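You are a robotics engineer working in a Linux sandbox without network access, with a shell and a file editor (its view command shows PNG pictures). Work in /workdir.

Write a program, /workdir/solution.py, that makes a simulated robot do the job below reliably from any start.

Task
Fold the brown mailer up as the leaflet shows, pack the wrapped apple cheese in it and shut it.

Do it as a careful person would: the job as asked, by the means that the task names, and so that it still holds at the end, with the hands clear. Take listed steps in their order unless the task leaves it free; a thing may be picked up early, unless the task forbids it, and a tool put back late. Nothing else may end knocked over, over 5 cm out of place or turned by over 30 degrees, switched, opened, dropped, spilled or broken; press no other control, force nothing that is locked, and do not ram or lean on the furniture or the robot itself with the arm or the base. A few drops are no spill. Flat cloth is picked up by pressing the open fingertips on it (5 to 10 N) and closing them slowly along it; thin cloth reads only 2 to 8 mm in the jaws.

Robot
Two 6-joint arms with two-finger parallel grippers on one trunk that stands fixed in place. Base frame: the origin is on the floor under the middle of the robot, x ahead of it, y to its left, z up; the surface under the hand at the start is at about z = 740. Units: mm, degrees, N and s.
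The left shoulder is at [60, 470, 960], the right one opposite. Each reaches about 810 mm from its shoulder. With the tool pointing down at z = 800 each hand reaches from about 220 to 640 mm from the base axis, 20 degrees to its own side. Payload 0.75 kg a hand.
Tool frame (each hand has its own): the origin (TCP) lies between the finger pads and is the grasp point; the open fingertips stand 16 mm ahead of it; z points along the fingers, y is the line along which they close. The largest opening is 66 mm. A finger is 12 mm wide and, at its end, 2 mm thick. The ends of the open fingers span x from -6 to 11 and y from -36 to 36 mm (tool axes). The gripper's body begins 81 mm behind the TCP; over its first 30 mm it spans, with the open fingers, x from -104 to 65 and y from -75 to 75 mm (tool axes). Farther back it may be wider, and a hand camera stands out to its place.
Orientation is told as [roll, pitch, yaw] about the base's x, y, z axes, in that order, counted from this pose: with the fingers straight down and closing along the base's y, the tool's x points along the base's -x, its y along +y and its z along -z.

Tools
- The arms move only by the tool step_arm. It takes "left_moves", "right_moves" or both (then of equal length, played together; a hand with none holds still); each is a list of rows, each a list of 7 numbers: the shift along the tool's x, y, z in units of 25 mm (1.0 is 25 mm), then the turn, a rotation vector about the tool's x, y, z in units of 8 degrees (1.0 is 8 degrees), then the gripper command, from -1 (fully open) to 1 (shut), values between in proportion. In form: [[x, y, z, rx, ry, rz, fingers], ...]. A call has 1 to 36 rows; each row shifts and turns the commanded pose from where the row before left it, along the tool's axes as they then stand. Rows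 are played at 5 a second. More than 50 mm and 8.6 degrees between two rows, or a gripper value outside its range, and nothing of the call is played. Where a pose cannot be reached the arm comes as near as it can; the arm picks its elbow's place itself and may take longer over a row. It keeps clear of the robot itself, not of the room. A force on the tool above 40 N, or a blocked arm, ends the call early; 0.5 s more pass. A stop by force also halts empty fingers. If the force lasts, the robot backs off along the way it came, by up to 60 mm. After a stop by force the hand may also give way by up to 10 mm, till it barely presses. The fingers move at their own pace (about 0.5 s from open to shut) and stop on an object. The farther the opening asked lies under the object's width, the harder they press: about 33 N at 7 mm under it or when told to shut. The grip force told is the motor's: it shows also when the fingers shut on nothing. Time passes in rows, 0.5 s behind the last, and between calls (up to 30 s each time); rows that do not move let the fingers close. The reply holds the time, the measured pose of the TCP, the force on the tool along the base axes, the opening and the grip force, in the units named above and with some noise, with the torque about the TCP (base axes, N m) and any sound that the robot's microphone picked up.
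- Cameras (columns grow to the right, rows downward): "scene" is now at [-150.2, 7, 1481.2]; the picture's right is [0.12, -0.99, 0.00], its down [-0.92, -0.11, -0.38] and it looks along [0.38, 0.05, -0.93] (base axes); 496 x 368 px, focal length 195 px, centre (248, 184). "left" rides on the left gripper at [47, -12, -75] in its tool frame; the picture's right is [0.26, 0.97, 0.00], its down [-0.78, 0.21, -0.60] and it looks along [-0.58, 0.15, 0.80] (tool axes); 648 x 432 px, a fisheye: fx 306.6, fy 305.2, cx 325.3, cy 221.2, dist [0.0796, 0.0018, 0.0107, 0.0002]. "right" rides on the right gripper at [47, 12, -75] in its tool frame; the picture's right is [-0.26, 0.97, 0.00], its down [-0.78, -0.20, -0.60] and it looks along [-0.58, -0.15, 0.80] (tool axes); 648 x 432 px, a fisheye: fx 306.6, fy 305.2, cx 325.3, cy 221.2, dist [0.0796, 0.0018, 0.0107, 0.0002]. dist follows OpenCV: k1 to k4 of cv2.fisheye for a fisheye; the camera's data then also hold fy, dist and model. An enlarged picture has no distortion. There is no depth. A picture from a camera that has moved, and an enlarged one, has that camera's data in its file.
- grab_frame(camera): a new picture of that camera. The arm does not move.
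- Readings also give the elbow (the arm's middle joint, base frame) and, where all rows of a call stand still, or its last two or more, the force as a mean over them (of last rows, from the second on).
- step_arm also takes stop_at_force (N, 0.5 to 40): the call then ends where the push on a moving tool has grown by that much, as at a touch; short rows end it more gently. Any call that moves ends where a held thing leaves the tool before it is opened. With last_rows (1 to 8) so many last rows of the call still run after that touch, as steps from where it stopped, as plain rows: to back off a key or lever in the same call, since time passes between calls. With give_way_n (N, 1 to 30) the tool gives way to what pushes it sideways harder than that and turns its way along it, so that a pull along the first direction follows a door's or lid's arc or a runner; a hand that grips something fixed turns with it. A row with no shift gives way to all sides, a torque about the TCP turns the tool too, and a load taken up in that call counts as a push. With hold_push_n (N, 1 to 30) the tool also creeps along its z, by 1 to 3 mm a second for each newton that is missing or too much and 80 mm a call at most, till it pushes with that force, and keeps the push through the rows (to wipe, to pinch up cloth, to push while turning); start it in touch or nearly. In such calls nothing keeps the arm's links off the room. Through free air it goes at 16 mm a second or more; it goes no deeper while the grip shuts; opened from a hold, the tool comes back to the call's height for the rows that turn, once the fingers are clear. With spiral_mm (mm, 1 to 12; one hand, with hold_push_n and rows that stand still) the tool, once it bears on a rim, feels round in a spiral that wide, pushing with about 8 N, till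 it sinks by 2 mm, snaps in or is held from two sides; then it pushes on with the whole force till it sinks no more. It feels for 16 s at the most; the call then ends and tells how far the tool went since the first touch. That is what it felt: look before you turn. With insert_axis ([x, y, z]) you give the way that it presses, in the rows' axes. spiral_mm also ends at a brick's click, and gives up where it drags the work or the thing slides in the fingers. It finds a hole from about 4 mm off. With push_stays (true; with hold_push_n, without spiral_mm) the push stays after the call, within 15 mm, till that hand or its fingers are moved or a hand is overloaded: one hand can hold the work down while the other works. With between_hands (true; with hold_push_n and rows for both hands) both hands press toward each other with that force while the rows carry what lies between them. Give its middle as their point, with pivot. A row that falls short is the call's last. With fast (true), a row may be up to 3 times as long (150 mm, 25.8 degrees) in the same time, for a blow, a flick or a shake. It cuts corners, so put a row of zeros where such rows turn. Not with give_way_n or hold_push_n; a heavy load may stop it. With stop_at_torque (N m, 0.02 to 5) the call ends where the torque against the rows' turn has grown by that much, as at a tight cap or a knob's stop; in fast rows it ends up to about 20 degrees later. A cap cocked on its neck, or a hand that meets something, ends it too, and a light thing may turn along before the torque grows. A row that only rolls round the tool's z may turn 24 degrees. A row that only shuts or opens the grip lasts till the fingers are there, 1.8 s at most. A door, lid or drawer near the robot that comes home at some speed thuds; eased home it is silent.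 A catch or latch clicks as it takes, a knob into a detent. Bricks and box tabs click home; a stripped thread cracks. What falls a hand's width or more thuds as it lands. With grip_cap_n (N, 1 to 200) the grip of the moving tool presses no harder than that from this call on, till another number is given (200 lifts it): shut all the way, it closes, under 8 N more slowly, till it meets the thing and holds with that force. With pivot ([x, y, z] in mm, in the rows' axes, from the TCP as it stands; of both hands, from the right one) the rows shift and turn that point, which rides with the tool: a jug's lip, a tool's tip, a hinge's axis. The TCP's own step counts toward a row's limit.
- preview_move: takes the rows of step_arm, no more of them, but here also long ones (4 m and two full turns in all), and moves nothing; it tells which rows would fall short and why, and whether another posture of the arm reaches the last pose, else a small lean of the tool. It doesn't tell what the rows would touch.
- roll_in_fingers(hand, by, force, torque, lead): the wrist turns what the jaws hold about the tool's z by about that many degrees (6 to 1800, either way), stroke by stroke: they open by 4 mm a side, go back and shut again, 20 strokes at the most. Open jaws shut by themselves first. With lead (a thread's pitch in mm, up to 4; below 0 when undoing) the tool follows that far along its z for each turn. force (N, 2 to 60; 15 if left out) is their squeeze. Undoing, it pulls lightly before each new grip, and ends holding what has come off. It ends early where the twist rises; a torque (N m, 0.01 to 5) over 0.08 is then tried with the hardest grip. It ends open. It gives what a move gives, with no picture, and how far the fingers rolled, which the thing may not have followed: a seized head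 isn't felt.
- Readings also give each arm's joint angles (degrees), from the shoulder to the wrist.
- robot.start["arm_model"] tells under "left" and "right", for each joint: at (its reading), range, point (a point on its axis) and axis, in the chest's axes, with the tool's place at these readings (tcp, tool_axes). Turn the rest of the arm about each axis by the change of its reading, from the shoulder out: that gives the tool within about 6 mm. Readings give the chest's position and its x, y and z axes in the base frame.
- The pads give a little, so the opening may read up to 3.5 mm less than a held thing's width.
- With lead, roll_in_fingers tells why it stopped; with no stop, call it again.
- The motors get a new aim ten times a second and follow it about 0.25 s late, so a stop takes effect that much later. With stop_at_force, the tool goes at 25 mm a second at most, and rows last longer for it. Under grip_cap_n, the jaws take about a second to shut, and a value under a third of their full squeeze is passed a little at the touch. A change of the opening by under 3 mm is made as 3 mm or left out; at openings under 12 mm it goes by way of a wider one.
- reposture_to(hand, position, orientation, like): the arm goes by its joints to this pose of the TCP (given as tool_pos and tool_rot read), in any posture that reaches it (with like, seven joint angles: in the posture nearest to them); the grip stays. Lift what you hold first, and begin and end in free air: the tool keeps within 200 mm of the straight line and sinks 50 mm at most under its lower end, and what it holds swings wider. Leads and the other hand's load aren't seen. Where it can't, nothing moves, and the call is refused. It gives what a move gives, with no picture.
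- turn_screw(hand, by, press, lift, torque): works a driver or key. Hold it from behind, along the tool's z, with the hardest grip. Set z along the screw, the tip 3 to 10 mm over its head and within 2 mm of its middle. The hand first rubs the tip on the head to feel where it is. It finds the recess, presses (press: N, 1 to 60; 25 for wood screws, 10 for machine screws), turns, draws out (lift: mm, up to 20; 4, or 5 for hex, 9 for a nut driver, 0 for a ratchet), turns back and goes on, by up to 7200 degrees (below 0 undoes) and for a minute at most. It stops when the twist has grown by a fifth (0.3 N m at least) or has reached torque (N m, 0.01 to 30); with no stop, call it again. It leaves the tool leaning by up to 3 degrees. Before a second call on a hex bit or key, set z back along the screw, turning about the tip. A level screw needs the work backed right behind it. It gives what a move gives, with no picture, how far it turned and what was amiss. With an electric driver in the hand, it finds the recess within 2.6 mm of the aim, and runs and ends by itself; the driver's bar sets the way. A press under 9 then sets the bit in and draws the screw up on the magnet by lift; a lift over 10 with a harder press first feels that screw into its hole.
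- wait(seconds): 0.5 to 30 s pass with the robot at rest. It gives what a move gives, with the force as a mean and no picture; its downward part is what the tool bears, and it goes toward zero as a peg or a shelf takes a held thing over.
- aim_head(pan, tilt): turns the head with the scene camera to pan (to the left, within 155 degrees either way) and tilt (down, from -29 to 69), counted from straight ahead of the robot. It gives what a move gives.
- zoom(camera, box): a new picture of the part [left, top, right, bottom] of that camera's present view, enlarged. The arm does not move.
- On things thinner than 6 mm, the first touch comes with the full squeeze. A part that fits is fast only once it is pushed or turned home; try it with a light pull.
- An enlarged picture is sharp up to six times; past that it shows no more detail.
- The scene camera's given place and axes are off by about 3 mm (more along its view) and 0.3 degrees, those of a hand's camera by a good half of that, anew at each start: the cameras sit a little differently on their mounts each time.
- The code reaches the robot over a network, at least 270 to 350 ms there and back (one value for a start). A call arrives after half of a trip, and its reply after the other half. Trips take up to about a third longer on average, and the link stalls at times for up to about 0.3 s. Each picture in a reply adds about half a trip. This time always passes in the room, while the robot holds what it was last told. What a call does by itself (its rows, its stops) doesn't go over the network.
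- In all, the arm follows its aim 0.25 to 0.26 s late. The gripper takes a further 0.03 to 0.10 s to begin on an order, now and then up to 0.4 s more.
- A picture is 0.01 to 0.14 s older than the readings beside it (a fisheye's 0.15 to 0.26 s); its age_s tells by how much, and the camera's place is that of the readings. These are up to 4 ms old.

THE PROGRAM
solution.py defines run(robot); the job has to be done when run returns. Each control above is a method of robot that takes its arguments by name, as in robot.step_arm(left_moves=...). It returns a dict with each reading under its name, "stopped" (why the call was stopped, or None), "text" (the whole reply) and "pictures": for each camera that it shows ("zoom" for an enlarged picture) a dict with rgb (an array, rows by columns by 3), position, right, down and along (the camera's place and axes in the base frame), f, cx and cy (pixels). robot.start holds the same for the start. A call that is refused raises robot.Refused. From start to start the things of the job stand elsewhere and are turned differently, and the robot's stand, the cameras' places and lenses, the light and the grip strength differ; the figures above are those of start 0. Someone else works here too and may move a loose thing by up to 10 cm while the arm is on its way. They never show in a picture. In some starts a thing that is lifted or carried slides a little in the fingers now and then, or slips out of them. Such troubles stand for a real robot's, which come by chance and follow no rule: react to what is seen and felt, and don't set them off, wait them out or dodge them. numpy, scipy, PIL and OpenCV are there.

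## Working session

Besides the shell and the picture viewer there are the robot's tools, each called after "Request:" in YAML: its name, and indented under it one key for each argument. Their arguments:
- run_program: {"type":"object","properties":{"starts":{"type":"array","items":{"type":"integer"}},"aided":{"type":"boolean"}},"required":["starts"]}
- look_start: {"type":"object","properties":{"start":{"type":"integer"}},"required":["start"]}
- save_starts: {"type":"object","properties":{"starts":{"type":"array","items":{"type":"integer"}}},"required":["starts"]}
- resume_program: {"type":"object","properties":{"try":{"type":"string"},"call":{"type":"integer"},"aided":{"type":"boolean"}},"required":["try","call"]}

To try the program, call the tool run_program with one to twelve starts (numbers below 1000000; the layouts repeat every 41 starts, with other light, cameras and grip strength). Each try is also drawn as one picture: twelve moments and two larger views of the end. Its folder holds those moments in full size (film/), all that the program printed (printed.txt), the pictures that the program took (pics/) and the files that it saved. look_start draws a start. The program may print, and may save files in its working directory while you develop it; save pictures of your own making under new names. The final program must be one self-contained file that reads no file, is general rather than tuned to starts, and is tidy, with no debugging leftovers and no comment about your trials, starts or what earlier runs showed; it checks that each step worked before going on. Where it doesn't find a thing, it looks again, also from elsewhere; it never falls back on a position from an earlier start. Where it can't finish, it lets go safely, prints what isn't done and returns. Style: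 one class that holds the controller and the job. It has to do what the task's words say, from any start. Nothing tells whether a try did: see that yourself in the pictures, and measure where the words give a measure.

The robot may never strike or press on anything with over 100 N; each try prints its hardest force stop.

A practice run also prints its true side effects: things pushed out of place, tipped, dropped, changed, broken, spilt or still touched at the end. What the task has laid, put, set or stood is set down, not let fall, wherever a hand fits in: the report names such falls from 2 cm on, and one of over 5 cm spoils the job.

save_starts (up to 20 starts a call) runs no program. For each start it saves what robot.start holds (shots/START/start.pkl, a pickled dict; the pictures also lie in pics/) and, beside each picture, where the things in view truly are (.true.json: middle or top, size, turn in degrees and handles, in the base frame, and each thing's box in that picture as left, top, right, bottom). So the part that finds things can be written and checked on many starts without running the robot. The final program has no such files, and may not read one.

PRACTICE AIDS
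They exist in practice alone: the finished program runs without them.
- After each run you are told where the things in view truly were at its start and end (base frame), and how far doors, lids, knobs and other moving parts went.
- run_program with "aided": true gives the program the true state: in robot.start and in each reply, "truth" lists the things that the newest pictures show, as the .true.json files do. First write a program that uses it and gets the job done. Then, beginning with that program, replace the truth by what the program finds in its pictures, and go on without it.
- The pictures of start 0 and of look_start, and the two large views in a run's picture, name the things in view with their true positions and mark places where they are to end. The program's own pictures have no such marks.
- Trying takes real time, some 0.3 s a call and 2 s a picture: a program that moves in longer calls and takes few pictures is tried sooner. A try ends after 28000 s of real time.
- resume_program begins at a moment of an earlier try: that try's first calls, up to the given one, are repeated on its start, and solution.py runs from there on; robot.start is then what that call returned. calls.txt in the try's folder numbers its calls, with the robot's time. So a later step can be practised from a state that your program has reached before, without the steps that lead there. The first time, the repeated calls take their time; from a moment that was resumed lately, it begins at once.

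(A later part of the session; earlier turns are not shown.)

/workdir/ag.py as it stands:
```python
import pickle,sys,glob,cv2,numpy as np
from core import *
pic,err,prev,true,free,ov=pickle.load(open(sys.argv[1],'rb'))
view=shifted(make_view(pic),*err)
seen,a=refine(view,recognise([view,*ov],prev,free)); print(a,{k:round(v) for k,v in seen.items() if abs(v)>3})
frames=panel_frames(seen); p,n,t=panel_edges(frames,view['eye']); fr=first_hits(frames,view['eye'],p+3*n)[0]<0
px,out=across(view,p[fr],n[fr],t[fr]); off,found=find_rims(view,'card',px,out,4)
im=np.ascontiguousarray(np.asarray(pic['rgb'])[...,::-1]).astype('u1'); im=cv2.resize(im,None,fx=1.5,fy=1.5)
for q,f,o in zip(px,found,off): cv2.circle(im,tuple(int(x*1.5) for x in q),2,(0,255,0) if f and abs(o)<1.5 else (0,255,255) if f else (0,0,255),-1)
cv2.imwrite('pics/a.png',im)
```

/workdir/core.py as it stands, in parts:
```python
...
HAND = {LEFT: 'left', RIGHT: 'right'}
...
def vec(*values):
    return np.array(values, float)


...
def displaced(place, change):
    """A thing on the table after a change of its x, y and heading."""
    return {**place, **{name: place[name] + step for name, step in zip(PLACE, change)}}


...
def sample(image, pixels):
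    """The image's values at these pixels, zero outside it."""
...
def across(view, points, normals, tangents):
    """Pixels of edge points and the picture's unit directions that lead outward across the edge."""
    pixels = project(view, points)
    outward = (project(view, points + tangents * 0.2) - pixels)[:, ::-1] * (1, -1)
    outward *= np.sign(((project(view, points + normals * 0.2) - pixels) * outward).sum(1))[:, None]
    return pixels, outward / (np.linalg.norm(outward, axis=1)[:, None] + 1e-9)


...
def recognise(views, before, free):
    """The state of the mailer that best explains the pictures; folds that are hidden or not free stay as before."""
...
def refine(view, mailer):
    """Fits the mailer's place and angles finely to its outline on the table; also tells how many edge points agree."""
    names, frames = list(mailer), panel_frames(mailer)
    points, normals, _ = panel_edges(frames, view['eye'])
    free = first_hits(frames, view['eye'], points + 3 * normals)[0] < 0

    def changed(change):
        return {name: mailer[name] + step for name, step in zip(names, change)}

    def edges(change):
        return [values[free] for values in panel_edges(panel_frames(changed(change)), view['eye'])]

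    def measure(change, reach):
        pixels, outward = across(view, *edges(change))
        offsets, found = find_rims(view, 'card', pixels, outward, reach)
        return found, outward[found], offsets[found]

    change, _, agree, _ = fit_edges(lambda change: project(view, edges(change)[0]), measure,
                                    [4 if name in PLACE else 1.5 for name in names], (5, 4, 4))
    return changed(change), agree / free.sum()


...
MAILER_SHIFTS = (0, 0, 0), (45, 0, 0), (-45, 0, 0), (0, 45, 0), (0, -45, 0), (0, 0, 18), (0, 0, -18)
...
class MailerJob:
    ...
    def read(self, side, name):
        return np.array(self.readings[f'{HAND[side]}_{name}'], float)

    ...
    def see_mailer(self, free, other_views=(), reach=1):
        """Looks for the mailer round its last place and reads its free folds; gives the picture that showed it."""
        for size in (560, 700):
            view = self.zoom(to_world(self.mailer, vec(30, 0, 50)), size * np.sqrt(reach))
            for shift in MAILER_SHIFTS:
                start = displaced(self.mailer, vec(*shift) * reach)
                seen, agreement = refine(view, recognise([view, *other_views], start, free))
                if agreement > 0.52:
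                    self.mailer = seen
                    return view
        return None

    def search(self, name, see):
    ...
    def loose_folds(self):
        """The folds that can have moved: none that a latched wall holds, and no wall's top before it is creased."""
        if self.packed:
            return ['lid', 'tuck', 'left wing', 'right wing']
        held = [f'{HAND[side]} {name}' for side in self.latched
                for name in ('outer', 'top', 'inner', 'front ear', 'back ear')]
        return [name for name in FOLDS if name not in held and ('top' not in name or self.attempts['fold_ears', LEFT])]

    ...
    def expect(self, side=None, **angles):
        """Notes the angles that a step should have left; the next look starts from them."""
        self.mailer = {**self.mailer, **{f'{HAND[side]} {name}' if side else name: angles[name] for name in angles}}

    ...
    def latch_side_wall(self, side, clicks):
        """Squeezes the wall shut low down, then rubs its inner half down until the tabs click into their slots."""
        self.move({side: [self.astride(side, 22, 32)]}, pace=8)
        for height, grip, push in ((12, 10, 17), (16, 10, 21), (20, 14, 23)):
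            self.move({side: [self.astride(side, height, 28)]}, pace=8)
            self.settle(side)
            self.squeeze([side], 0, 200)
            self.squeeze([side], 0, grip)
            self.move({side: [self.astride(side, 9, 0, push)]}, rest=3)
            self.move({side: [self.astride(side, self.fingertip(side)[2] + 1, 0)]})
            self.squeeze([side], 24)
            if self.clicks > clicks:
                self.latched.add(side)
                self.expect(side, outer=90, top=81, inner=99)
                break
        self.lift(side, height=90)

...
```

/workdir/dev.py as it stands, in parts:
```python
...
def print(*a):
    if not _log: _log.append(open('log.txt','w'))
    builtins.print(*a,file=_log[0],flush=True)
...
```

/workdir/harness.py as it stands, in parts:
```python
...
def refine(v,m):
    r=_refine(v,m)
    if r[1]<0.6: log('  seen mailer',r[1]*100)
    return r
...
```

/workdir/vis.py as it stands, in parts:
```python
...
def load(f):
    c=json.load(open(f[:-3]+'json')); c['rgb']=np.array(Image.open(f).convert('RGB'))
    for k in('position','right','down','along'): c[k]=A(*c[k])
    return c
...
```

```bash
cd /workdir && ls runs/077_start23/pics | tail -42 | grep png | tr '\n' ' '; sed -n 236,256p runs/077_start23/log.txt | cut -c1-160 | grep -v " tip "; python3 - <<'EOF'
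import pickle,glob
for s in (23,28):
    for f in sorted(glob.glob(f'runs/077_start{s}/snap*.pkl'),key=lambda f:int(f.split('snap')[1][:-4]))[-7:-3]:
        d=pickle.load(open(f,'rb')); print(s,d['n'],{k:round(v) for k,v in d['cheese'].items()},d['truth']['wrapped apple cheese']['centre'],d['truth']['wrapped apple cheese']['yaw'])
EOF
```

```text
414_zoom.png 435_zoom.png 436_scene.png 437_zoom.png 472_zoom.png 492_zoom.png 493_scene.png 494_zoom.png 495_zoom.png 498_scene.png 499_scene.png 500_zoom.png 502_scene.png 509_right.png 523_zoom.png 541_right.png 543_zoom.png 555_right.png 557_zoom.png 579_right.png 581_zoom.png    ! 447 ['heard: click, click']
   ang 452 {Lfront ear: 90, Louter: 90, Rfront ear: 90, front: 89, Ltop: 81, Linner: 98, Lback ear: 90, back: 89, Rtop: 82, Router: 90, Rinner: 97, Rback ear: 9
  seen cheese False {'x': 586.0, 'y': -307.5, 'heading': 0.3}
== fold_side_wall: call 464 t 987.8 392.6 4.9 0.9
>> pack_cheese
   ang 483 {Lfront ear: 90, Louter: 90, Rfront ear: 90, front: 88, Ltop: 81, Linner: 98, Lback ear: 90, back: 89, Rtop: 82, Router: 90, Rinner: 97, Rback ear: 9
== pack_cheese: call 484 t 1032.7 388.2 3.8 0.5
>> fold_wings
23 348 {'x': 592, 'y': -308, 'heading': 0} [596.0, -307.0, 756.0] -90.0
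23 400 {'x': 586, 'y': -308, 'heading': 0} [596.0, -307.0, 756.0] -90.0
23 464 {'x': 591, 'y': -306, 'heading': 0} [596.0, -307.0, 756.0] -90.0
23 484 {'x': 589, 'y': -309, 'heading': 0} [394.0, 6.0, 759.0] 1.0
28 340 {'x': 585, 'y': -311, 'heading': -1} [593.0, -315.0, 756.0] -90.0
28 400 {'x': 584, 'y': -311, 'heading': -1} [593.0, -315.0, 756.0] -90.0
28 466 {'x': 586, 'y': -310, 'heading': 0} [593.0, -315.0, 756.0] -90.0
28 484 {'x': 582, 'y': -315, 'heading': 0} [394.0, 23.0, 759.0] 0.0
```

```bash
cd /workdir && python3 - <<'EOF'
import cv2,numpy as np
P='runs/077_start23/pics/'
a=[cv2.resize(cv2.imread(P+f),(496,368)) for f in('493_scene.png','494_zoom.png','500_zoom.png')]
cv2.imwrite('pics/a.png',np.hstack(a))
EOF
```

```text
(no output)
```

View /workdir/pics/a.png

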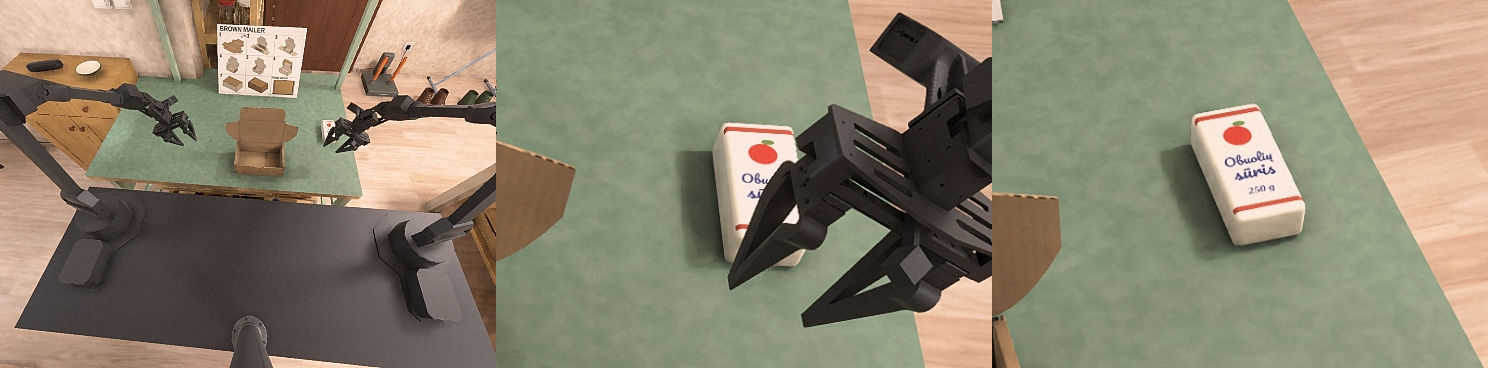

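```bash
cd /workdir && python3 - <<'EOF'
s=open('core.py').read()
def rep(a,b):
    global s
    assert s.count(a)==1,(s.count(a),a)
    s=s.replace(a,b)
rep('''    """Fits the mailer's place and angles finely to its outline on the table; also tells how many edge points agree."""
''','''    """Fits the mailer's place and angles finely to its outline; also tells what share of that, in view, agrees."""
''')
rep('''    return changed(change), agree / free.sum()
''','''    pixels, outward = across(view, *edges(change))
    in_view = sample(view['card'] + view['table'], pixels + 5 * outward) > 0.5
    return changed(change), agree / max(in_view.sum(), 0.6 * len(pixels))
''')
rep('''            for shift in MAILER_SHIFTS:
                start = displaced(self.mailer, vec(*shift) * reach)
                seen, agreement = refine(view, recognise([view, *other_views], start, free))
                if agreement > 0.52:
                    self.mailer = seen
                    return view
        return None
''','''            best, to_beat = None, 0.56
            for shift in MAILER_SHIFTS:
                start = displaced(self.mailer, vec(*shift) * reach)
                seen, agreement = refine(view, recognise([view, *other_views], start, free))
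                if agreement > to_beat:
                    best, to_beat = seen, agreement + 0.04
                if agreement > 0.7:
                    break
            if best:
                self.mailer = best
                return view
        return None
''')
rep('''        held = [f'{HAND[side]} {name}' for side in self.latched
                for name in ('outer', 'top', 'inner', 'front ear', 'back ear')]
''','''        held = [name.format(HAND[side]) for side in self.latched
                for name in ('{} outer', '{} top', '{} inner', '{} front ear', '{} back ear', 'front', 'back')]
''')
rep('''                self.expect(side, outer=90, top=81, inner=99)
''','''                self.expect(side, outer=90, top=85, inner=95, **{'front ear': 90, 'back ear': 90})
                self.expect(front=89, back=88.5)
''')
open('core.py','w').write(s)
h=open('harness.py').read().replace("if r[1]<0.6:","if r[1]<0.7:"); open('harness.py','w').write(h)
EOF
grep -h "ang " runs/07[2-7]_*/log.txt | python3 -c "
import sys,re,collections
C=collections.Counter()
for l in sys.stdin:
    d=dict((k.strip(),int(v)) for k,v in re.findall(r'([A-Za-z ]+): (-?\d+)',l))
    n=sum(d.get(s+'outer',0)>85 and d.get(s+'inner',0)>80 for s in 'LR')
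    if n and d.get('lid',0)<20: C[n,d.get('front'),d.get('back'),d.get('lid',0)]+=1
print(sorted(C.items()))"
export OMP_NUM_THREADS=1; python3 ag.py runs/077_start26/look183.pkl;  python3 ag.py runs/072_start8/look450.pkl; awk 'length>120' core.py | wc -l
```

```text
[((1, 88, 87, 0), 2), ((1, 88, 88, 0), 33), ((1, 89, 88, 0), 3), ((2, 88, 88, 0), 2), ((2, 88, 89, 0), 3), ((2, 89, 88, 0), 7), ((2, 89, 89, 0), 28), ((2, 89, 90, 15), 1)]
0.6532846715328468 {'back': 42, 'left inner': 22, 'right inner': 13, 'x': 300, 'y': 38}
0.7346278317152104 {'front': 86, 'back': 86, 'tuck': -3, 'left front ear': 88, 'left back ear': 89, 'left outer': 29, 'left top': 53, 'left inner': 21, 'left wing': 3, 'right front ear': 88, 'right back ear': 92, 'right outer': 88, 'right top': 81, 'right inner': 99, 'x': 396}
0
```

Request:
run_program:
  starts: [31,32,33,34,35,36]
  aided: true

```text
start 31: the program ran to its end; ended at 1199 s after 531 calls; force stops 0; side effects: none; picture: runs/078_start31/film.png
truly, at the start (base frame, mm): brown mailer middle [310.0, 336.0, 741.0], turned -112.0 degrees; wrapped apple cheese middle [320.0, -70.0, 756.0], turned -90.0 degrees; brown mailer inside top [314.0, 335.0, 743.0], turned -112.0 degrees; brown mailer right inner wall middle [236.0, 151.0, 741.0], turned to 0.0 degrees (shut 90.0, open 0.0); brown mailer right wall top middle [249.0, 183.0, 741.0], turned to 0.0 degrees (shut 90.0, open 0.0); brown mailer right back ear middle [350.0, 188.0, 741.0], turned to 0.0 degrees (shut 90.0, open 0.0); brown mailer right outer wall middle [262.0, 215.0, 741.0], turned to 0.0 degrees (shut 90.0, open 0.0); brown mailer right lid wing middle [441.0, 164.0, 741.0], turned to 0.0 degrees (shut 90.0, open 0.0); brown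 mailer right front ear middle [180.0, 257.0, 741.0], turned to -0.0 degrees (shut 90.0, open 0.0); brown mailer back wall middle [397.0, 301.0, 741.0], turned to -0.0 degrees (shut 90.0, open 0.0); brown mailer left outer wall middle [359.0, 457.0, 741.0], turned to 0.0 degrees (shut 90.0, open 0.0); brown mailer left back ear middle [441.0, 415.0, 741.0], turned to 0.0 degrees (shut 90.0, open 0.0); brown mailer left wall top middle [372.0, 489.0, 741.0], turned to 0.0 degrees (shut 90.0, open 0.0); brown mailer lid middle [481.0, 267.0, 741.0], turned to 0.0 degrees (shut 90.0, open 0.0); brown mailer left front ear middle [271.0, 484.0, 741.0], turned to -0.0 degrees (shut 90.0, open 0.0); brown mailer left inner wall middle [384.0, 521.0, 741.0], turned to 0.0 degrees (shut 90.0, open 0.0)
truly, at the end (base frame, mm): brown mailer middle [392.0, 22.0, 741.0], turned -89.0 degrees; wrapped apple cheese middle [394.0, 27.0, 759.0], turned 1.0 degrees; brown mailer left wall top middle [391.0, 117.0, 805.0], turned to 80.8 degrees (shut 90.0, open 0.0); brown mailer right wall top middle [394.0, -73.0, 805.0], turned to 80.6 degrees (shut 90.0, open 0.0); brown mailer left outer wall middle [391.0, 120.0, 773.0], turned to 89.6 degrees (shut 90.0, open 0.0); brown mailer right outer wall middle [394.0, -77.0, 773.0], turned to 89.7 degrees (shut 90.0, open 0.0); brown mailer left front ear middle [356.0, 116.0, 772.0], turned to 89.5 degrees (shut 90.0, open 0.0); brown mailer left inner wall middle [391.0, 113.0, 775.0], turned to 98.4 degrees (shut 90.0, open 0.0); brown mailer left lid wing middle [391.0, 109.0, 779.0], turned to 89.0 degrees (shut 90.0, open 0.0); brown mailer left back ear middle [424.0, 118.0, 771.0], turned to 89.6 degrees (shut 90.0, open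 0.0); brown mailer right inner wall middle [394.0, -70.0, 775.0], turned to 99.5 degrees (shut 90.0, open 0.0); brown mailer right front ear middle [360.0, -74.0, 772.0], turned to 89.6 degrees (shut 90.0, open 0.0); brown mailer right lid wing middle [394.0, -66.0, 779.0], turned to 88.2 degrees (shut 90.0, open 0.0); brown mailer lid middle [393.0, 22.0, 802.0], turned to 91.0 degrees (shut 90.0, open 0.0); brown mailer tuck flap middle [333.0, 21.0, 772.0], turned to 88.6 degrees (shut 90.0, open 0.0); brown mailer front wall middle [330.0, 21.0, 773.0], turned to 89.2 degrees (shut 90.0, open 0.0)
truly, parts that move: brown mailer right inner wall turns from 90 (shut) to 0 (open) degrees: 0 at the start, 0 to 110.6 on the way, 99.5 at the end; brown mailer right wall top turns from 90 (shut) to 0 (open) degrees: 0 at the start, -0.3 to 82 on the way, 80.6 at the end; brown mailer right back ear turns from 90 (shut) to 0 (open) degrees: 0 at the start, -46.6 to 153.1 on the way, 89.5 at the end; brown mailer right outer wall turns from 90 (shut) to 0 (open) degrees: 0 at the start, -0.1 to 90.4 on the way, 89.7 at the end; brown mailer right lid wing turns from 90 (shut) to 0 (open) degrees: 0 at the start, -0.1 to 89.8 on the way, 88.2 at the end; brown mailer right front ear turns from 90 (shut) to 0 (open) degrees: -0 at the start, -69.4 to 146.4 on the way, 89.6 at the end; brown mailer back wall turns from 90 (shut) to 0 (open) degrees: -0 at the start, -0 to 152.5 on the way, 91.1 at the end; brown mailer left outer wall turns from 90 (shut) to 0 (open) degrees: 0 at the start, -0.5 to 89.8 on the way, 89.6 at the end

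start 32: the program ran to its end; ended at 1818 s after 745 calls; force stops 1, the hardest at 40 N; side effects: none; picture: runs/078_start32/film.png
truly, at the start (base frame, mm): brown mailer middle [378.0, 292.0, 741.0], turned -120.0 degrees; wrapped apple cheese middle [413.0, -126.0, 756.0], turned -91.0 degrees; brown mailer inside top [381.0, 290.0, 743.0], turned -120.0 degrees; brown mailer right inner wall middle [278.0, 120.0, 741.0], turned to 0.0 degrees (shut 90.0, open 0.0); brown mailer right wall top middle [295.0, 150.0, 741.0], turned to 0.0 degrees (shut 90.0, open 0.0); brown mailer right outer wall middle [313.0, 180.0, 741.0], turned to 0.0 degrees (shut 90.0, open 0.0); brown mailer right back ear middle [396.0, 141.0, 741.0], turned to 0.0 degrees (shut 90.0, open 0.0); brown mailer left front ear middle [360.0, 444.0, 741.0], turned to -0.0 degrees (shut 90.0, open 0.0); brown mailer left outer wall middle [443.0, 405.0, 741.0], turned to 0.0 degrees (shut 90.0, open 0.0); brown mailer left wall top middle [461.0, 435.0, 741.0], turned to 0.0 degrees (shut 90.0, open 0.0); brown mailer front wall middle [298.0, 339.0, 741.0], turned to 0.0 degrees (shut 90.0, open 0.0); brown mailer left inner wall middle [478.0, 465.0, 741.0], turned to 0.0 degrees (shut 90.0, open 0.0); brown mailer right front ear middle [237.0, 233.0, 741.0], turned to -0.0 degrees (shut 90.0, open 0.0); brown mailer right lid wing middle [483.0, 104.0, 741.0], turned to 0.0 degrees (shut 90.0, open 0.0); brown mailer left back ear middle [519.0, 352.0, 741.0], turned to 0.0 degrees (shut 90.0, open 0.0); brown mailer back wall middle [459.0, 246.0, 741.0], turned to -0.0 degrees (shut 90.0, open 0.0)
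truly, at the end (base frame, mm): brown mailer middle [387.0, 13.0, 741.0], turned -90.0 degrees; wrapped apple cheese middle [389.0, 15.0, 759.0], turned 1.0 degrees; brown mailer right wall top middle [388.0, -82.0, 804.0], turned to 92.5 degrees (shut 90.0, open 0.0); brown mailer left wall top middle [387.0, 108.0, 805.0], turned to 80.0 degrees (shut 90.0, open 0.0); brown mailer right outer wall middle [388.0, -85.0, 773.0], turned to 89.6 degrees (shut 90.0, open 0.0); brown mailer left outer wall middle [387.0, 112.0, 773.0], turned to 89.6 degrees (shut 90.0, open 0.0); brown mailer right inner wall middle [388.0, -79.0, 773.0], turned to 87.9 degrees (shut 90.0, open 0.0); brown mailer right front ear middle [353.0, -82.0, 772.0], turned to 89.5 degrees (shut 90.0, open 0.0); brown mailer right lid wing middle [388.0, -75.0, 779.0], turned to 87.9 degrees (shut 90.0, open 0.0); brown mailer right back ear middle [421.0, -82.0, 771.0], turned to 89.6 degrees (shut 90.0, open 0.0); brown mailer left front ear middle [352.0, 108.0, 772.0], turned to 89.5 degrees (shut 90.0, open 0.0); brown mailer left inner wall middle [387.0, 105.0, 775.0], turned to 99.2 degrees (shut 90.0, open 0.0); brown mailer left lid wing middle [387.0, 101.0, 779.0], turned to 89.0 degrees (shut 90.0, open 0.0); brown mailer left back ear middle [420.0, 108.0, 771.0], turned to 89.6 degrees (shut 90.0, open 0.0); brown mailer lid middle [388.0, 13.0, 802.0], turned to 91.0 degrees (shut 90.0, open 0.0); brown mailer tuck flap middle [328.0, 13.0, 772.0], turned to 88.6 degrees (shut 90.0, open 0.0)
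truly, parts that move: brown mailer right inner wall turns from 90 (shut) to 0 (open) degrees: 0 at the start, 0 to 110.1 on the way, 87.9 at the end; brown mailer right wall top turns from 90 (shut) to 0 (open) degrees: 0 at the start, -0.3 to 103.8 on the way, 92.5 at the end; brown mailer right outer wall turns from 90 (shut) to 0 (open) degrees: 0 at the start, -0.1 to 90.4 on the way, 89.6 at the end; brown mailer right back ear turns from 90 (shut) to 0 (open) degrees: 0 at the start, -46 to 154.7 on the way, 89.6 at the end; brown mailer left front ear turns from 90 (shut) to 0 (open) degrees: -0 at the start, -65.6 to 148.2 on the way, 89.5 at the end; brown mailer left outer wall turns from 90 (shut) to 0 (open) degrees: 0 at the start, -0.6 to 90 on the way, 89.6 at the end; brown mailer left wall top turns from 90 (shut) to 0 (open) degrees: 0 at the start, -0.4 to 99.9 on the way, 80 at the end; brown mailer front wall turns from 90 (shut) to 0 (open) degrees: 0 at the start, 0 to 157.9 on the way, 89.2 at the end

start 33: the program ran to its end; ended at 1149 s after 539 calls; force stops 0; side effects: none; picture: runs/078_start33/film.png
truly, at the start (base frame, mm): brown mailer middle [357.0, 164.0, 741.0], turned -79.0 degrees; wrapped apple cheese middle [370.0, -170.0, 756.0], turned -90.0 degrees; brown mailer inside top [361.0, 165.0, 743.0], turned -79.0 degrees; brown mailer right front ear middle [290.0, 27.0, 741.0], turned to -0.0 degrees (shut 90.0, open 0.0); brown mailer right inner wall middle [394.0, -31.0, 741.0], turned to 0.0 degrees (shut 90.0, open 0.0); brown mailer right wall top middle [388.0, 3.0, 741.0], turned to 0.0 degrees (shut 90.0, open 0.0); brown mailer right outer wall middle [381.0, 37.0, 741.0], turned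 to 0.0 degrees (shut 90.0, open 0.0); brown mailer front wall middle [266.0, 147.0, 741.0], turned to 0.0 degrees (shut 90.0, open 0.0); brown mailer left front ear middle [244.0, 268.0, 741.0], turned to -0.0 degrees (shut 90.0, open 0.0); brown mailer left outer wall middle [333.0, 292.0, 741.0], turned to 0.0 degrees (shut 90.0, open 0.0); brown mailer back wall middle [449.0, 182.0, 741.0], turned to -0.0 degrees (shut 90.0, open 0.0); brown mailer left wall top middle [327.0, 326.0, 741.0], turned to 0.0 degrees (shut 90.0, open 0.0); brown mailer right back ear middle [470.0, 61.0, 741.0], turned to 0.0 degrees (shut 90.0, open 0.0); brown mailer left back ear middle [425.0, 302.0, 741.0], turned to 0.0 degrees (shut 90.0, open 0.0); brown mailer left inner wall middle [320.0, 360.0, 741.0], turned to 0.0 degrees (shut 90.0, open 0.0); brown mailer lid middle [539.0, 199.0, 741.0], turned to 0.0 degrees (shut 90.0, open 0.0)
truly, at the end (base frame, mm): brown mailer middle [392.0, 16.0, 741.0], turned -87.0 degrees; brown mailer right wall top middle [397.0, -79.0, 805.0], turned to 81.6 degrees (shut 90.0, open 0.0); brown mailer left wall top middle [386.0, 111.0, 805.0], turned to 81.5 degrees (shut 90.0, open 0.0); brown mailer right outer wall middle [397.0, -83.0, 773.0], turned to 89.7 degrees (shut 90.0, open 0.0); brown mailer left outer wall middle [386.0, 114.0, 773.0], turned to 89.6 degrees (shut 90.0, open 0.0); brown mailer right inner wall middle [397.0, -76.0, 774.0], turned to 98.7 degrees (shut 90.0, open 0.0); brown mailer right front ear middle [363.0, -81.0, 772.0], turned to 89.6 degrees (shut 90.0, open 0.0); brown mailer right back ear middle [431.0, -77.0, 771.0], turned to 89.6 degrees (shut 90.0, open 0.0); brown mailer right lid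 wing middle [397.0, -72.0, 779.0], turned to 87.9 degrees (shut 90.0, open 0.0); brown mailer left inner wall middle [386.0, 107.0, 774.0], turned to 97.8 degrees (shut 90.0, open 0.0); brown mailer left front ear middle [351.0, 109.0, 772.0], turned to 89.5 degrees (shut 90.0, open 0.0); brown mailer left back ear middle [419.0, 113.0, 771.0], turned to 89.6 degrees (shut 90.0, open 0.0); brown mailer left lid wing middle [386.0, 103.0, 779.0], turned to 89.0 degrees (shut 90.0, open 0.0); brown mailer lid middle [392.0, 16.0, 802.0], turned to 91.0 degrees (shut 90.0, open 0.0); brown mailer tuck flap middle [333.0, 12.0, 772.0], turned to 88.6 degrees (shut 90.0, open 0.0); brown mailer front wall middle [330.0, 12.0, 773.0], turned to 89.2 degrees (shut 90.0, open 0.0)
truly, parts that move: brown mailer right front ear turns from 90 (shut) to 0 (open) degrees: -0 at the start, -67.5 to 147.3 on the way, 89.6 at the end; brown mailer right inner wall turns from 90 (shut) to 0 (open) degrees: 0 at the start, 0 to 110.3 on the way, 98.7 at the end; brown mailer right wall top turns from 90 (shut) to 0 (open) degrees: 0 at the start, -1.4 to 96.6 on the way, 81.6 at the end; brown mailer right outer wall turns from 90 (shut) to 0 (open) degrees: 0 at the start, -0.1 to 90.4 on the way, 89.7 at the end; brown mailer front wall turns from 90 (shut) to 0 (open) degrees: 0 at the start, 0 to 157.6 on the way, 89.2 at the end; brown mailer left front ear turns from 90 (shut) to 0 (open) degrees: -0 at the start, -63.5 to 148.1 on the way, 89.5 at the end; brown mailer left outer wall turns from 90 (shut) to 0 (open) degrees: 0 at the start, -0.4 to 90 on the way, 89.6 at the end; brown mailer back wall turns from 90 (shut) to 0 (open) degrees: -0 at the start, -0 to 152.3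 on the way, 91.1 at the end

start 34: the program ran to its end; ended at 1277 s after 575 calls; force stops 0; side effects: none; picture: runs/078_start34/film.png
truly, at the start (base frame, mm): brown mailer middle [310.0, 280.0, 741.0], turned -101.0 degrees; wrapped apple cheese middle [360.0, -77.0, 756.0], turned -86.0 degrees; brown mailer inside top [314.0, 280.0, 743.0], turned -101.0 degrees; brown mailer right inner wall middle [270.0, 85.0, 741.0], turned to 0.0 degrees (shut 90.0, open 0.0); brown mailer right wall top middle [277.0, 119.0, 741.0], turned to 0.0 degrees (shut 90.0, open 0.0); brown mailer right outer wall middle [284.0, 153.0, 741.0], turned to 0.0 degrees (shut 90.0, open 0.0); brown mailer right back ear middle [375.0, 142.0, 741.0], turned to 0.0 degrees (shut 90.0, open 0.0); brown mailer right front ear middle [196.0, 179.0, 741.0], turned to -0.0 degrees (shut 90.0, open 0.0); brown mailer left outer wall middle [335.0, 408.0, 741.0], turned to 0.0 degrees (shut 90.0, open 0.0); brown mailer left wall top middle [342.0, 442.0, 741.0], turned to 0.0 degrees (shut 90.0, open 0.0); brown mailer left back ear middle [424.0, 382.0, 741.0], turned to 0.0 degrees (shut 90.0, open 0.0); brown mailer back wall middle [401.0, 262.0, 741.0], turned to -0.0 degrees (shut 90.0, open 0.0); brown mailer left front ear middle [244.0, 419.0, 741.0], turned to -0.0 degrees (shut 90.0, open 0.0); brown mailer right lid wing middle [470.0, 136.0, 741.0], turned to 0.0 degrees (shut 90.0, open 0.0); brown mailer left inner wall middle [349.0, 476.0, 741.0], turned to 0.0 degrees (shut 90.0, open 0.0); brown mailer front wall middle [219.0, 299.0, 741.0], turned to 0.0 degrees (shut 90.0, open 0.0)
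truly, at the end (base frame, mm): brown mailer middle [387.0, 19.0, 741.0], turned -87.0 degrees; wrapped apple cheese middle [387.0, 21.0, 759.0], turned 4.0 degrees; brown mailer left wall top middle [382.0, 114.0, 805.0], turned to 80.3 degrees (shut 90.0, open 0.0); brown mailer right wall top middle [392.0, -76.0, 805.0], turned to 82.9 degrees (shut 90.0, open 0.0); brown mailer left outer wall middle [382.0, 117.0, 773.0], turned to 89.6 degrees (shut 90.0, open 0.0); brown mailer right outer wall middle [392.0, -79.0, 773.0], turned to 89.7 degrees (shut 90.0, open 0.0); brown mailer left inner wall middle [382.0, 110.0, 775.0], turned to 98.9 degrees (shut 90.0, open 0.0); brown mailer left front ear middle [348.0, 112.0, 772.0], turned to 89.5 degrees (shut 90.0, open 0.0); brown mailer left back ear middle [416.0, 116.0, 771.0], turned to 89.6 degrees (shut 90.0, open 0.0); brown mailer left lid wing middle [383.0, 106.0, 779.0], turned to 89.0 degrees (shut 90.0, open 0.0); brown mailer right inner wall middle [391.0, -73.0, 774.0], turned to 97.4 degrees (shut 90.0, open 0.0); brown mailer right front ear middle [357.0, -78.0, 772.0], turned to 89.6 degrees (shut 90.0, open 0.0); brown mailer right lid wing middle [391.0, -69.0, 779.0], turned to 87.9 degrees (shut 90.0, open 0.0); brown mailer lid middle [387.0, 19.0, 802.0], turned to 91.0 degrees (shut 90.0, open 0.0); brown mailer tuck flap middle [328.0, 16.0, 772.0], turned to 88.6 degrees (shut 90.0, open 0.0); brown mailer front wall middle [325.0, 16.0, 773.0], turned to 89.2 degrees (shut 90.0, open 0.0)
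truly, parts that move: brown mailer right inner wall turns from 90 (shut) to 0 (open) degrees: 0 at the start, 0 to 109.8 on the way, 97.4 at the end; brown mailer right wall top turns from 90 (shut) to 0 (open) degrees: 0 at the start, -0.3 to 103.4 on the way, 82.9 at the end; brown mailer right outer wall turns from 90 (shut) to 0 (open) degrees: 0 at the start, -0.1 to 90.4 on the way, 89.7 at the end; brown mailer right back ear turns from 90 (shut) to 0 (open) degrees: 0 at the start, -47.9 to 155.5 on the way, 89.5 at the end; brown mailer right front ear turns from 90 (shut) to 0 (open) degrees: -0 at the start, -68.5 to 150.2 on the way, 89.6 at the end; brown mailer left outer wall turns from 90 (shut) to 0 (open) degrees: 0 at the start, -0.5 to 90 on the way, 89.6 at the end; brown mailer left wall top turns from 90 (shut) to 0 (open) degrees: 0 at the start, -0.4 to 101.1 on the way, 80.3 at the end; brown mailer left back ear turns from 90 (shut) to 0 (open) degrees: 0 at the start, -46 to 153.7 on the way, 89.6 at the end

start 35: the program ran to its end; ended at 1186 s after 521 calls; force stops 0; side effects: none; picture: runs/078_start35/film.png
truly, at the start (base frame, mm): brown mailer middle [278.0, 237.0, 741.0], turned -69.0 degrees; wrapped apple cheese middle [312.0, -124.0, 756.0], turned -91.0 degrees; brown mailer inside top [281.0, 238.0, 743.0], turned -69.0 degrees; brown mailer right front ear middle [237.0, 90.0, 741.0], turned to -0.0 degrees (shut 90.0, open 0.0); brown mailer right inner wall middle [350.0, 52.0, 741.0], turned to 0.0 degrees (shut 90.0, open 0.0); brown mailer right wall top middle [338.0, 84.0, 741.0], turned to 0.0 degrees (shut 90.0, open 0.0); brown mailer right outer wall middle [325.0, 116.0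, 741.0], turned to 0.0 degrees (shut 90.0, open 0.0); brown mailer left back ear middle [318.0, 384.0, 741.0], turned to 0.0 degrees (shut 90.0, open 0.0); brown mailer left lid wing middle [410.0, 408.0, 741.0], turned to 0.0 degrees (shut 90.0, open 0.0); brown mailer right back ear middle [408.0, 157.0, 741.0], turned to 0.0 degrees (shut 90.0, open 0.0); brown mailer back wall middle [364.0, 271.0, 741.0], turned to -0.0 degrees (shut 90.0, open 0.0); brown mailer front wall middle [191.0, 203.0, 741.0], turned to 0.0 degrees (shut 90.0, open 0.0); brown mailer lid middle [449.0, 304.0, 741.0], turned to 0.0 degrees (shut 90.0, open 0.0); brown mailer left outer wall middle [230.0, 358.0, 741.0], turned to 0.0 degrees (shut 90.0, open 0.0); brown mailer left wall top middle [217.0, 390.0, 741.0], turned to 0.0 degrees (shut 90.0, open 0.0); brown mailer left inner wall middle [205.0, 422.0, 741.0], turned to 0.0 degrees (shut 90.0, open 0.0)
truly, at the end (base frame, mm): brown mailer middle [392.0, 6.0, 741.0], turned -91.0 degrees; brown mailer left wall top middle [394.0, 101.0, 805.0], turned to 80.7 degrees (shut 90.0, open 0.0); brown mailer right wall top middle [389.0, -89.0, 805.0], turned to 80.6 degrees (shut 90.0, open 0.0); brown mailer left outer wall middle [394.0, 104.0, 773.0], turned to 89.6 degrees (shut 90.0, open 0.0); brown mailer right outer wall middle [389.0, -93.0, 773.0], turned to 89.6 degrees (shut 90.0, open 0.0); brown mailer left front ear middle [360.0, 102.0, 772.0], turned to 89.5 degrees (shut 90.0, open 0.0); brown mailer left inner wall middle [394.0, 97.0, 775.0], turned to 98.5 degrees (shut 90.0, open 0.0); brown mailer left lid wing middle [394.0, 93.0, 779.0], turned to 89.0 degrees (shut 90.0, open 0.0); brown mailer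 left back ear middle [427.0, 100.0, 771.0], turned to 89.6 degrees (shut 90.0, open 0.0); brown mailer right inner wall middle [389.0, -86.0, 775.0], turned to 98.9 degrees (shut 90.0, open 0.0); brown mailer right front ear middle [355.0, -88.0, 772.0], turned to 89.5 degrees (shut 90.0, open 0.0); brown mailer right back ear middle [423.0, -90.0, 771.0], turned to 89.6 degrees (shut 90.0, open 0.0); brown mailer right lid wing middle [390.0, -82.0, 779.0], turned to 88.8 degrees (shut 90.0, open 0.0); brown mailer lid middle [392.0, 6.0, 802.0], turned to 91.0 degrees (shut 90.0, open 0.0); brown mailer tuck flap middle [333.0, 7.0, 772.0], turned to 88.6 degrees (shut 90.0, open 0.0); brown mailer front wall middle [330.0, 7.0, 773.0], turned to 89.2 degrees (shut 90.0, open 0.0)
truly, parts that move: brown mailer right front ear turns from 90 (shut) to 0 (open) degrees: -0 at the start, -64.9 to 146.9 on the way, 89.5 at the end; brown mailer right inner wall turns from 90 (shut) to 0 (open) degrees: 0 at the start, 0 to 111.6 on the way, 98.9 at the end; brown mailer right wall top turns from 90 (shut) to 0 (open) degrees: 0 at the start, -0.4 to 98.1 on the way, 80.6 at the end; brown mailer right outer wall turns from 90 (shut) to 0 (open) degrees: 0 at the start, -0.1 to 90.4 on the way, 89.6 at the end; brown mailer left back ear turns from 90 (shut) to 0 (open) degrees: 0 at the start, -54.7 to 151.5 on the way, 89.6 at the end; brown mailer left lid wing turns from 90 (shut) to 0 (open) degrees: 0 at the start, 0 to 89 on the way, 89 at the end; brown mailer right back ear turns from 90 (shut) to 0 (open) degrees: 0 at the start, -54.7 to 150.1 on the way, 89.6 at the end; brown mailer back wall turns from 90 (shut) to 0 (open) degrees: -0 at the start, -0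 to 154.9 on the way, 91.1 at the end

start 36: the program ran to its end; ended at 1181 s after 534 calls; force stops 0; side effects: none; picture: runs/078_start36/film.png
truly, at the start (base frame, mm): brown mailer middle [358.0, 153.0, 741.0], turned -87.0 degrees; wrapped apple cheese middle [371.0, -229.0, 756.0], turned -86.0 degrees; brown mailer inside top [362.0, 153.0, 743.0], turned -87.0 degrees; brown mailer right inner wall middle [369.0, -46.0, 741.0], turned to 0.0 degrees (shut 90.0, open 0.0); brown mailer right wall top middle [367.0, -12.0, 741.0], turned to 0.0 degrees (shut 90.0, open 0.0); brown mailer right outer wall middle [365.0, 23.0, 741.0], turned to 0.0 degrees (shut 90.0, open 0.0); brown mailer left outer wall middle [351.0, 283.0, 741.0], turned to 0.0 degrees (shut 90.0, open 0.0); brown mailer left back ear middle [443.0, 280.0, 741.0], turned to 0.0 degrees (shut 90.0, open 0.0); brown mailer left wall top middle [349.0, 317.0, 741.0], turned to 0.0 degrees (shut 90.0, open 0.0); brown mailer right front ear middle [273.0, 26.0, 741.0], turned to -0.0 degrees (shut 90.0, open 0.0); brown mailer left inner wall middle [347.0, 352.0, 741.0], turned to 0.0 degrees (shut 90.0, open 0.0); brown mailer right back ear middle [456.0, 36.0, 741.0], turned to 0.0 degrees (shut 90.0, open 0.0); brown mailer left front ear middle [259.0, 270.0, 741.0], turned to -0.0 degrees (shut 90.0, open 0.0); brown mailer left lid wing middle [537.0, 273.0, 741.0], turned to 0.0 degrees (shut 90.0, open 0.0); brown mailer back wall middle [451.0, 158.0, 741.0], turned to -0.0 degrees (shut 90.0, open 0.0); brown mailer lid middle [542.0, 163.0, 741.0], turned to 0.0 degrees (shut 90.0, open 0.0)
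truly, at the end (base frame, mm): brown mailer middle [400.0, 17.0, 741.0], turned -90.0 degrees; brown mailer inside top [404.0, 17.0, 743.0], turned -90.0 degrees; brown mailer right wall top middle [400.0, -78.0, 805.0], turned to 84.5 degrees (shut 90.0, open 0.0); brown mailer left wall top middle [400.0, 113.0, 805.0], turned to 80.3 degrees (shut 90.0, open 0.0); brown mailer right outer wall middle [400.0, -81.0, 773.0], turned to 89.6 degrees (shut 90.0, open 0.0); brown mailer left outer wall middle [400.0, 116.0, 773.0], turned to 89.6 degrees (shut 90.0, open 0.0); brown mailer right inner wall middle [400.0, -75.0, 774.0], turned to 95.9 degrees (shut 90.0, open 0.0); brown mailer right front ear middle [365.0, -78.0, 772.0], turned to 89.5 degrees (shut 90.0, open 0.0); brown mailer left front ear middle [366.0, 113.0, 772.0], turned to 89.5 degrees (shut 90.0, open 0.0); brown mailer right lid wing middle [400.0, -70.0, 779.0], turned to 87.9 degrees (shut 90.0, open 0.0); brown mailer left inner wall middle [400.0, 109.0, 775.0], turned to 98.9 degrees (shut 90.0, open 0.0); brown mailer left lid wing middle [400.0, 105.0, 779.0], turned to 89.0 degrees (shut 90.0, open 0.0); brown mailer left back ear middle [433.0, 112.0, 771.0], turned to 89.6 degrees (shut 90.0, open 0.0); brown mailer lid middle [400.0, 17.0, 802.0], turned to 91.0 degrees (shut 90.0, open 0.0); brown mailer tuck flap middle [341.0, 18.0, 772.0], turned to 88.6 degrees (shut 90.0, open 0.0); brown mailer front wall middle [338.0, 18.0, 773.0], turned to 89.2 degrees (shut 90.0, open 0.0)
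truly, parts that move: brown mailer right inner wall turns from 90 (shut) to 0 (open) degrees: 0 at the start, 0 to 109.6 on the way, 95.9 at the end; brown mailer right wall top turns from 90 (shut) to 0 (open) degrees: 0 at the start, -4.2 to 86.2 on the way, 84.5 at the end; brown mailer right outer wall turns from 90 (shut) to 0 (open) degrees: 0 at the start, -0.6 to 90.2 on the way, 89.6 at the end; brown mailer left outer wall turns from 90 (shut) to 0 (open) degrees: 0 at the start, -0.7 to 90.3 on the way, 89.6 at the end; brown mailer left back ear turns from 90 (shut) to 0 (open) degrees: 0 at the start, -54.7 to 151.4 on the way, 89.6 at the end; brown mailer left wall top turns from 90 (shut) to 0 (open) degrees: 0 at the start, -0.3 to 95 on the way, 80.3 at the end; brown mailer right front ear turns from 90 (shut) to 0 (open) degrees: -0 at the start, -68.4 to 147 on the way, 89.5 at the end; brown mailer left inner wall turns from 90 (shut) to 0 (open) degrees: 0 at the start, 0 to 106.6 on the way, 98.9 at the end
```

```bash
cd /workdir && python3 an.py 078
```

```text
078_start31 side -1#408 [-6,9,0]; shut_lid#531 {right wing: 88>69} | The mailer is folded and shut, with the cheese in it.
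078_start32 crease_front#222 w59/59/11 [-10,4,0]; shift_mailer#239 again; crease_front#279 again w54/61/61/0 [3,20,-1] {back: 35>42, x: 378>403, y: 9>-1} {back: 35>42, x: 378>403, y: 9>-1} {front: 4>63, back: 35>105, tuck: 0>8, left back ear: 2>40, left outer: -0>13, left wing: 0>86, right outer: 1>18, x: 378>406, y: 9>19} seen mailer 44.4 seen mailer 31.8 seen mailer 39.3; side -1#323 [-40,-11,1] the top of the wall is not creased {front: 5>63, back: 37>105, tuck: 0>8, left back ear: 2>40, left outer: 0>13, left wing: 0>86, right outer: 0>18, x: 367>406, y: 9>19} {tuck: 0>8, left back ear: 2>16} seen mailer 25.1 seen mailer 12.1 seen mailer 25.1 0 clicks; shift_mailer#341 again {tuck: 0>8, left back ear: 2>16}; crease_front#357 again w57/56/12 [-12,5,1] {tuck: 0>8, left back ear: 2>16}; shift_mailer#377 again {tuck: 0>8, left back ear: 2>16}; crease_front#412 again w54/61/61/61/54 stopped in row 5 (left hand): the force on the tool passed its limit a {tuck: 0>8, left back ear: 2>16}; ofront#441 {tuck: 0>8, left back ear: 2>15}; side -1#614 again; shut_lid#745 {tuck: 89>100} | The mailer is folded and shut, with the cheese in it.
078_start33 side -1#404 {left back ear: 90>102}; side 1#462 {left back ear: 90>102}; shut_lid#539 {tuck: 89>100} | The mailer is folded and shut, with the cheese in it.
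078_start34 crease_front#217 w54/60/60/60/60; oback#276 [-11,7,4]; crease_tuck#550 {right wing: 87>100} | The mailer is folded and shut, with the cheese in it.
078_start35 ofront#231 {back: 39>45}; side 1#451 seen mailer 69.3; crease_tuck#501 {right wing: 87>100} | The mailer is folded and shut, with the cheese in it.
078_start36  | The mailer is folded and shut, with the cheese in it.
```

```bash
cd /workdir && awk '/>> crease_front/{p=1} />> overbend_front/{p=0} p' runs/078_start32/log.txt | grep -v " go$" | cut -c1-200 | sed -E 's/ +/ /g' | head -90
```

```text
>> crease_front_wall
213 l tip [-93.8 75.8 1. ] err [ 0.3 -0.4 -0.2] F [-5.6 6.4 21.4] w 65.7 pressed
214 l tip [-61.1 75.3 2.9] err [ 3.6 -0.9 0.6] F [-2.3 4.1 20.1] w 58.7 [-119.8 74.9 0.7] squeeze 0 8.3
215 l tip [-60.6 75.6 3.4] err [0.6 0.2 0.5] F [-5.5 5.6 21.1] w 58.7 [-118.8 75.6 10.7] tip_over
216 l tip [-72.5 81.9 3.9] err [ 5.2 6.4 -15.8] F [2. 0.3 5. ] w 11.2 [-80.4 81.6 11.7] tip_over
 ang 219 {Rinner: 19, Linner: 19, Lback ear: 2, back: 38} [380.0, 10.0, 741.0] 1.0 0
== crease_front_wall: call 222 t 435.6 382.1 8.4 1.6
>> shift_mailer
226 l tip [ -1.7 133.1 3.7] err [-0.4 0.1 -0.1] F [ 1.8 -2.5 14.7] w 0.0 pressed
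232 r tip [ -1.7 134.3 2.8] err [-0.4 -0.1 -0.5] F [ 2. 2.1 16.5] w 0.0 pressed
233 l tip [ 22.6 124.4 3.3] err [ 0.4 0.5 -0.1] F [-10. 5.5 13.1] w 0.0 [ 22.6 124.4 3.3] slide
233 r tip [ 16.3 142.9 3.2] err [1.4 0.2 0.5] F [-8. -0.5 14.8] w 0.0 [ 16.3 142.9 3.2] slide
 ang 236 {Rinner: 19, Linner: 19, Lback ear: 2, back: 38} [401.0, 0.0, 741.0] 1.0 0
== shift_mailer: call 239 t 469.4 403.0 -1.1 1.1
>> crease_front_wall
244 l tip [-98.2 78.1 1.3] err [-0. 0.5 -0.5] F [-1. 1.7 25.4] w 66.0 pressed
245 l tip [-66.2 77.9 3. ] err [ 4.8 0.6 -0. ] F [ 0.8 -0.6 23.2] w 54.1 [-120.2 78. 0.5] squeeze 0 11.2
246 l tip [-65.7 77.8 2.9] err [-0.4 0.2 -0.1] F [ 0.3 0.3 26. ] w 66.0 [-131.6 78. 0.4] squeeze 66.0 0.0
251 l tip [-91.2 75.6 1.1] err [ 0.8 -0.4 0.2] F [-6.2 10.3 25.5] w 65.3 pressed
252 l tip [-59. 75.2 2.1] err [ 2.3 -0.8 0.1] F [-5. 7.2 25.5] w 61.4 [-120.4 75.3 0.1] squeeze 0 11.4
253 l tip [-58.5 75.4 2.2] err [0.7 0.1 0.2] F [-7. 9.1 26.1] w 61.1 [-119.1 75.4 9.9] tip_over
 ! 254 stopped in row 7 (left hand): the held thing left the tool; the commanded pose is now the measured one
257 l tip [-81.4 82.2 1.6] err [ -1. 6.7 -22. ] F [-8.5 8.2 6. ] w 0.0 [-81.4 82.2 1.6] tip_over
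 seen mailer 44.4
 seen mailer 31.8
 seen mailer 39.3
 seen mailer 44.3
 seen mailer 46.1
 seen mailer 16.9
 seen mailer 45.0
 seen mailer 50.3
 seen mailer 27.9
 seen mailer 44.4
 seen mailer 46.8
 seen mailer 49.8
 seen mailer 22.5
 seen mailer 24.9
 ang 261 {Rinner: 19, front: 4, Linner: 19, Lback ear: 2, back: 35} [375.0, 10.0, 776.0] 1.0 34
 MISREAD 261 {'back': '35>42', 'x': '378>403', 'y': '9>-1'}
 seen mailer 51.2
 seen mailer 34.5
 seen mailer 12.7
 seen mailer 52.9
 seen mailer 48.6
 seen mailer 23.9
 seen mailer 21.4
 seen mailer 55.7
 seen mailer 38.3
 seen mailer 12.9
 seen mailer 54.5
 seen mailer 54.0
 seen mailer 28.8
 seen mailer 31.6
 ang 266 {Rinner: 19, front: 4, Linner: 19, Lback ear: 2, back: 35} [375.0, 10.0, 776.0] 1.0 34
 MISREAD 266 {'back': '35>42', 'x': '378>403', 'y': '9>-1'}
 seen mailer 48.8
 seen mailer 34.8
 seen mailer 12.2
 seen mailer 54.8
 seen mailer 51.0
 seen mailer 24.8
 seen mailer 21.2
 seen mailer 55.8
 seen mailer 40.0
 seen mailer 13.8
 seen mailer 57.1
 seen mailer 56.6
 seen mailer 28.2
 seen mailer 23.8
 ang 273 {Rinner: 19, front: 4, Linner: 19, Lback ear: 2, back: 35} [375.0, 10.0, 776.0] 1.0 34
 MISREAD 273 {'front': '4>63', 'back': '35>105', 'tuck': '0>8', 'left back ear': '2>40', 'left outer': '-0>13', 'left wing': '0>86', 'right outer': '1>18', 'x': '378>406', 'y': '9>19'}
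== crease_front_wall: call 279 t 718.9 406.4 19.4 0.6
>> fold_side_wall -1
285 l tip [-18.9 32. 2.2] err [ 0. -0.1 0.2] F [ 2. 1.2 26.5] w 0.0 pressed
287 r tip [ -9.8 166.9 89.2] err [0.1 2. 0.9] F [-0.1 -0.7 -5.1] w 66.0 [-10. 131.3 144.8] swing
288 r tip [-11.5 128.1 109.3] err [-1.8 4.1 1.7] F [-1.1 -1.5 -3.6] w 66.0 [-12.2 91.2 164. ] swing
289 r tip [-12.2 114.1 111.9] err [-2.5 4.5 1.1] F [-5.4 -4.2 1.3] w 66.0 [-12.9 76.9 166.4] swing
290 r tip [-12.1 99.9 113.2] err [-2.3 5. 0.9] F [-5. -3.7 0.8] w 66.0 [-12.6 62.2 167.4] swing
291 r tip [-13.1 86.5 110.4] err [-3.2 4.6 -1.6] F [-5.8 -4.6 0.9] w 66.0 [-13.6 48.3 164.3] swing
292 r tip [-13.1 74.1 109.7] err [-3.2 3.4 -0.4] F [-5.3 -4.9 1.5] w 66.0 [-13.3 35.3 163.1] swing
294 r tip [-11.7 179.3 78.7] err [-1.6 0.4 -0.1] F [1.3 1.4 3. ] w 66.0 [-11.7 143.7 134.3] swing
298 r tip [-12.8 132.5 49.4] err [3. 2.8 1.5] F [-2.6 -3.5 1.8] w 13.5 [-12.8 145.6 46. ] crease_wall_top
299 r tip [-12. 138.9 47.7] err [3.8 3. 1.5] F [-1.2 -2.6 2.2] w 0.0 [-12. 138.9 47.7] squeeze 0 8.2
300 r tip [-12. 138.9 47.7] err [3.8 3. 1.5] F [-1.7 -2.8 0.7] w 0.0 [-12. 138.9 47.7] squeeze 0 8.4
301 r tip [-17.6 161.5 7.5] err [-1.5 -1. -4.9] F [-5.8 -8.6 2. ] w 0.0 [-17.6 161.5 7.5] crease_wall_top
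302 r tip [-16. 147.5 42.8] err [-0. -0.5 -0.3] F [ 6.6 8.5 -2.7] w 0.0 [-16. 147.5 42.8] crease_wall_top
303 r tip [-16.3 135.9 39. ] err [-0.3 -0.3 -0. ] F [ 5.5 5.9 -3.4] w 24.1 [-16.2 158.6 47.2] squeeze 24 0.2
 seen mailer 25.1
 seen mailer 12.1
 seen mailer 25.1
```

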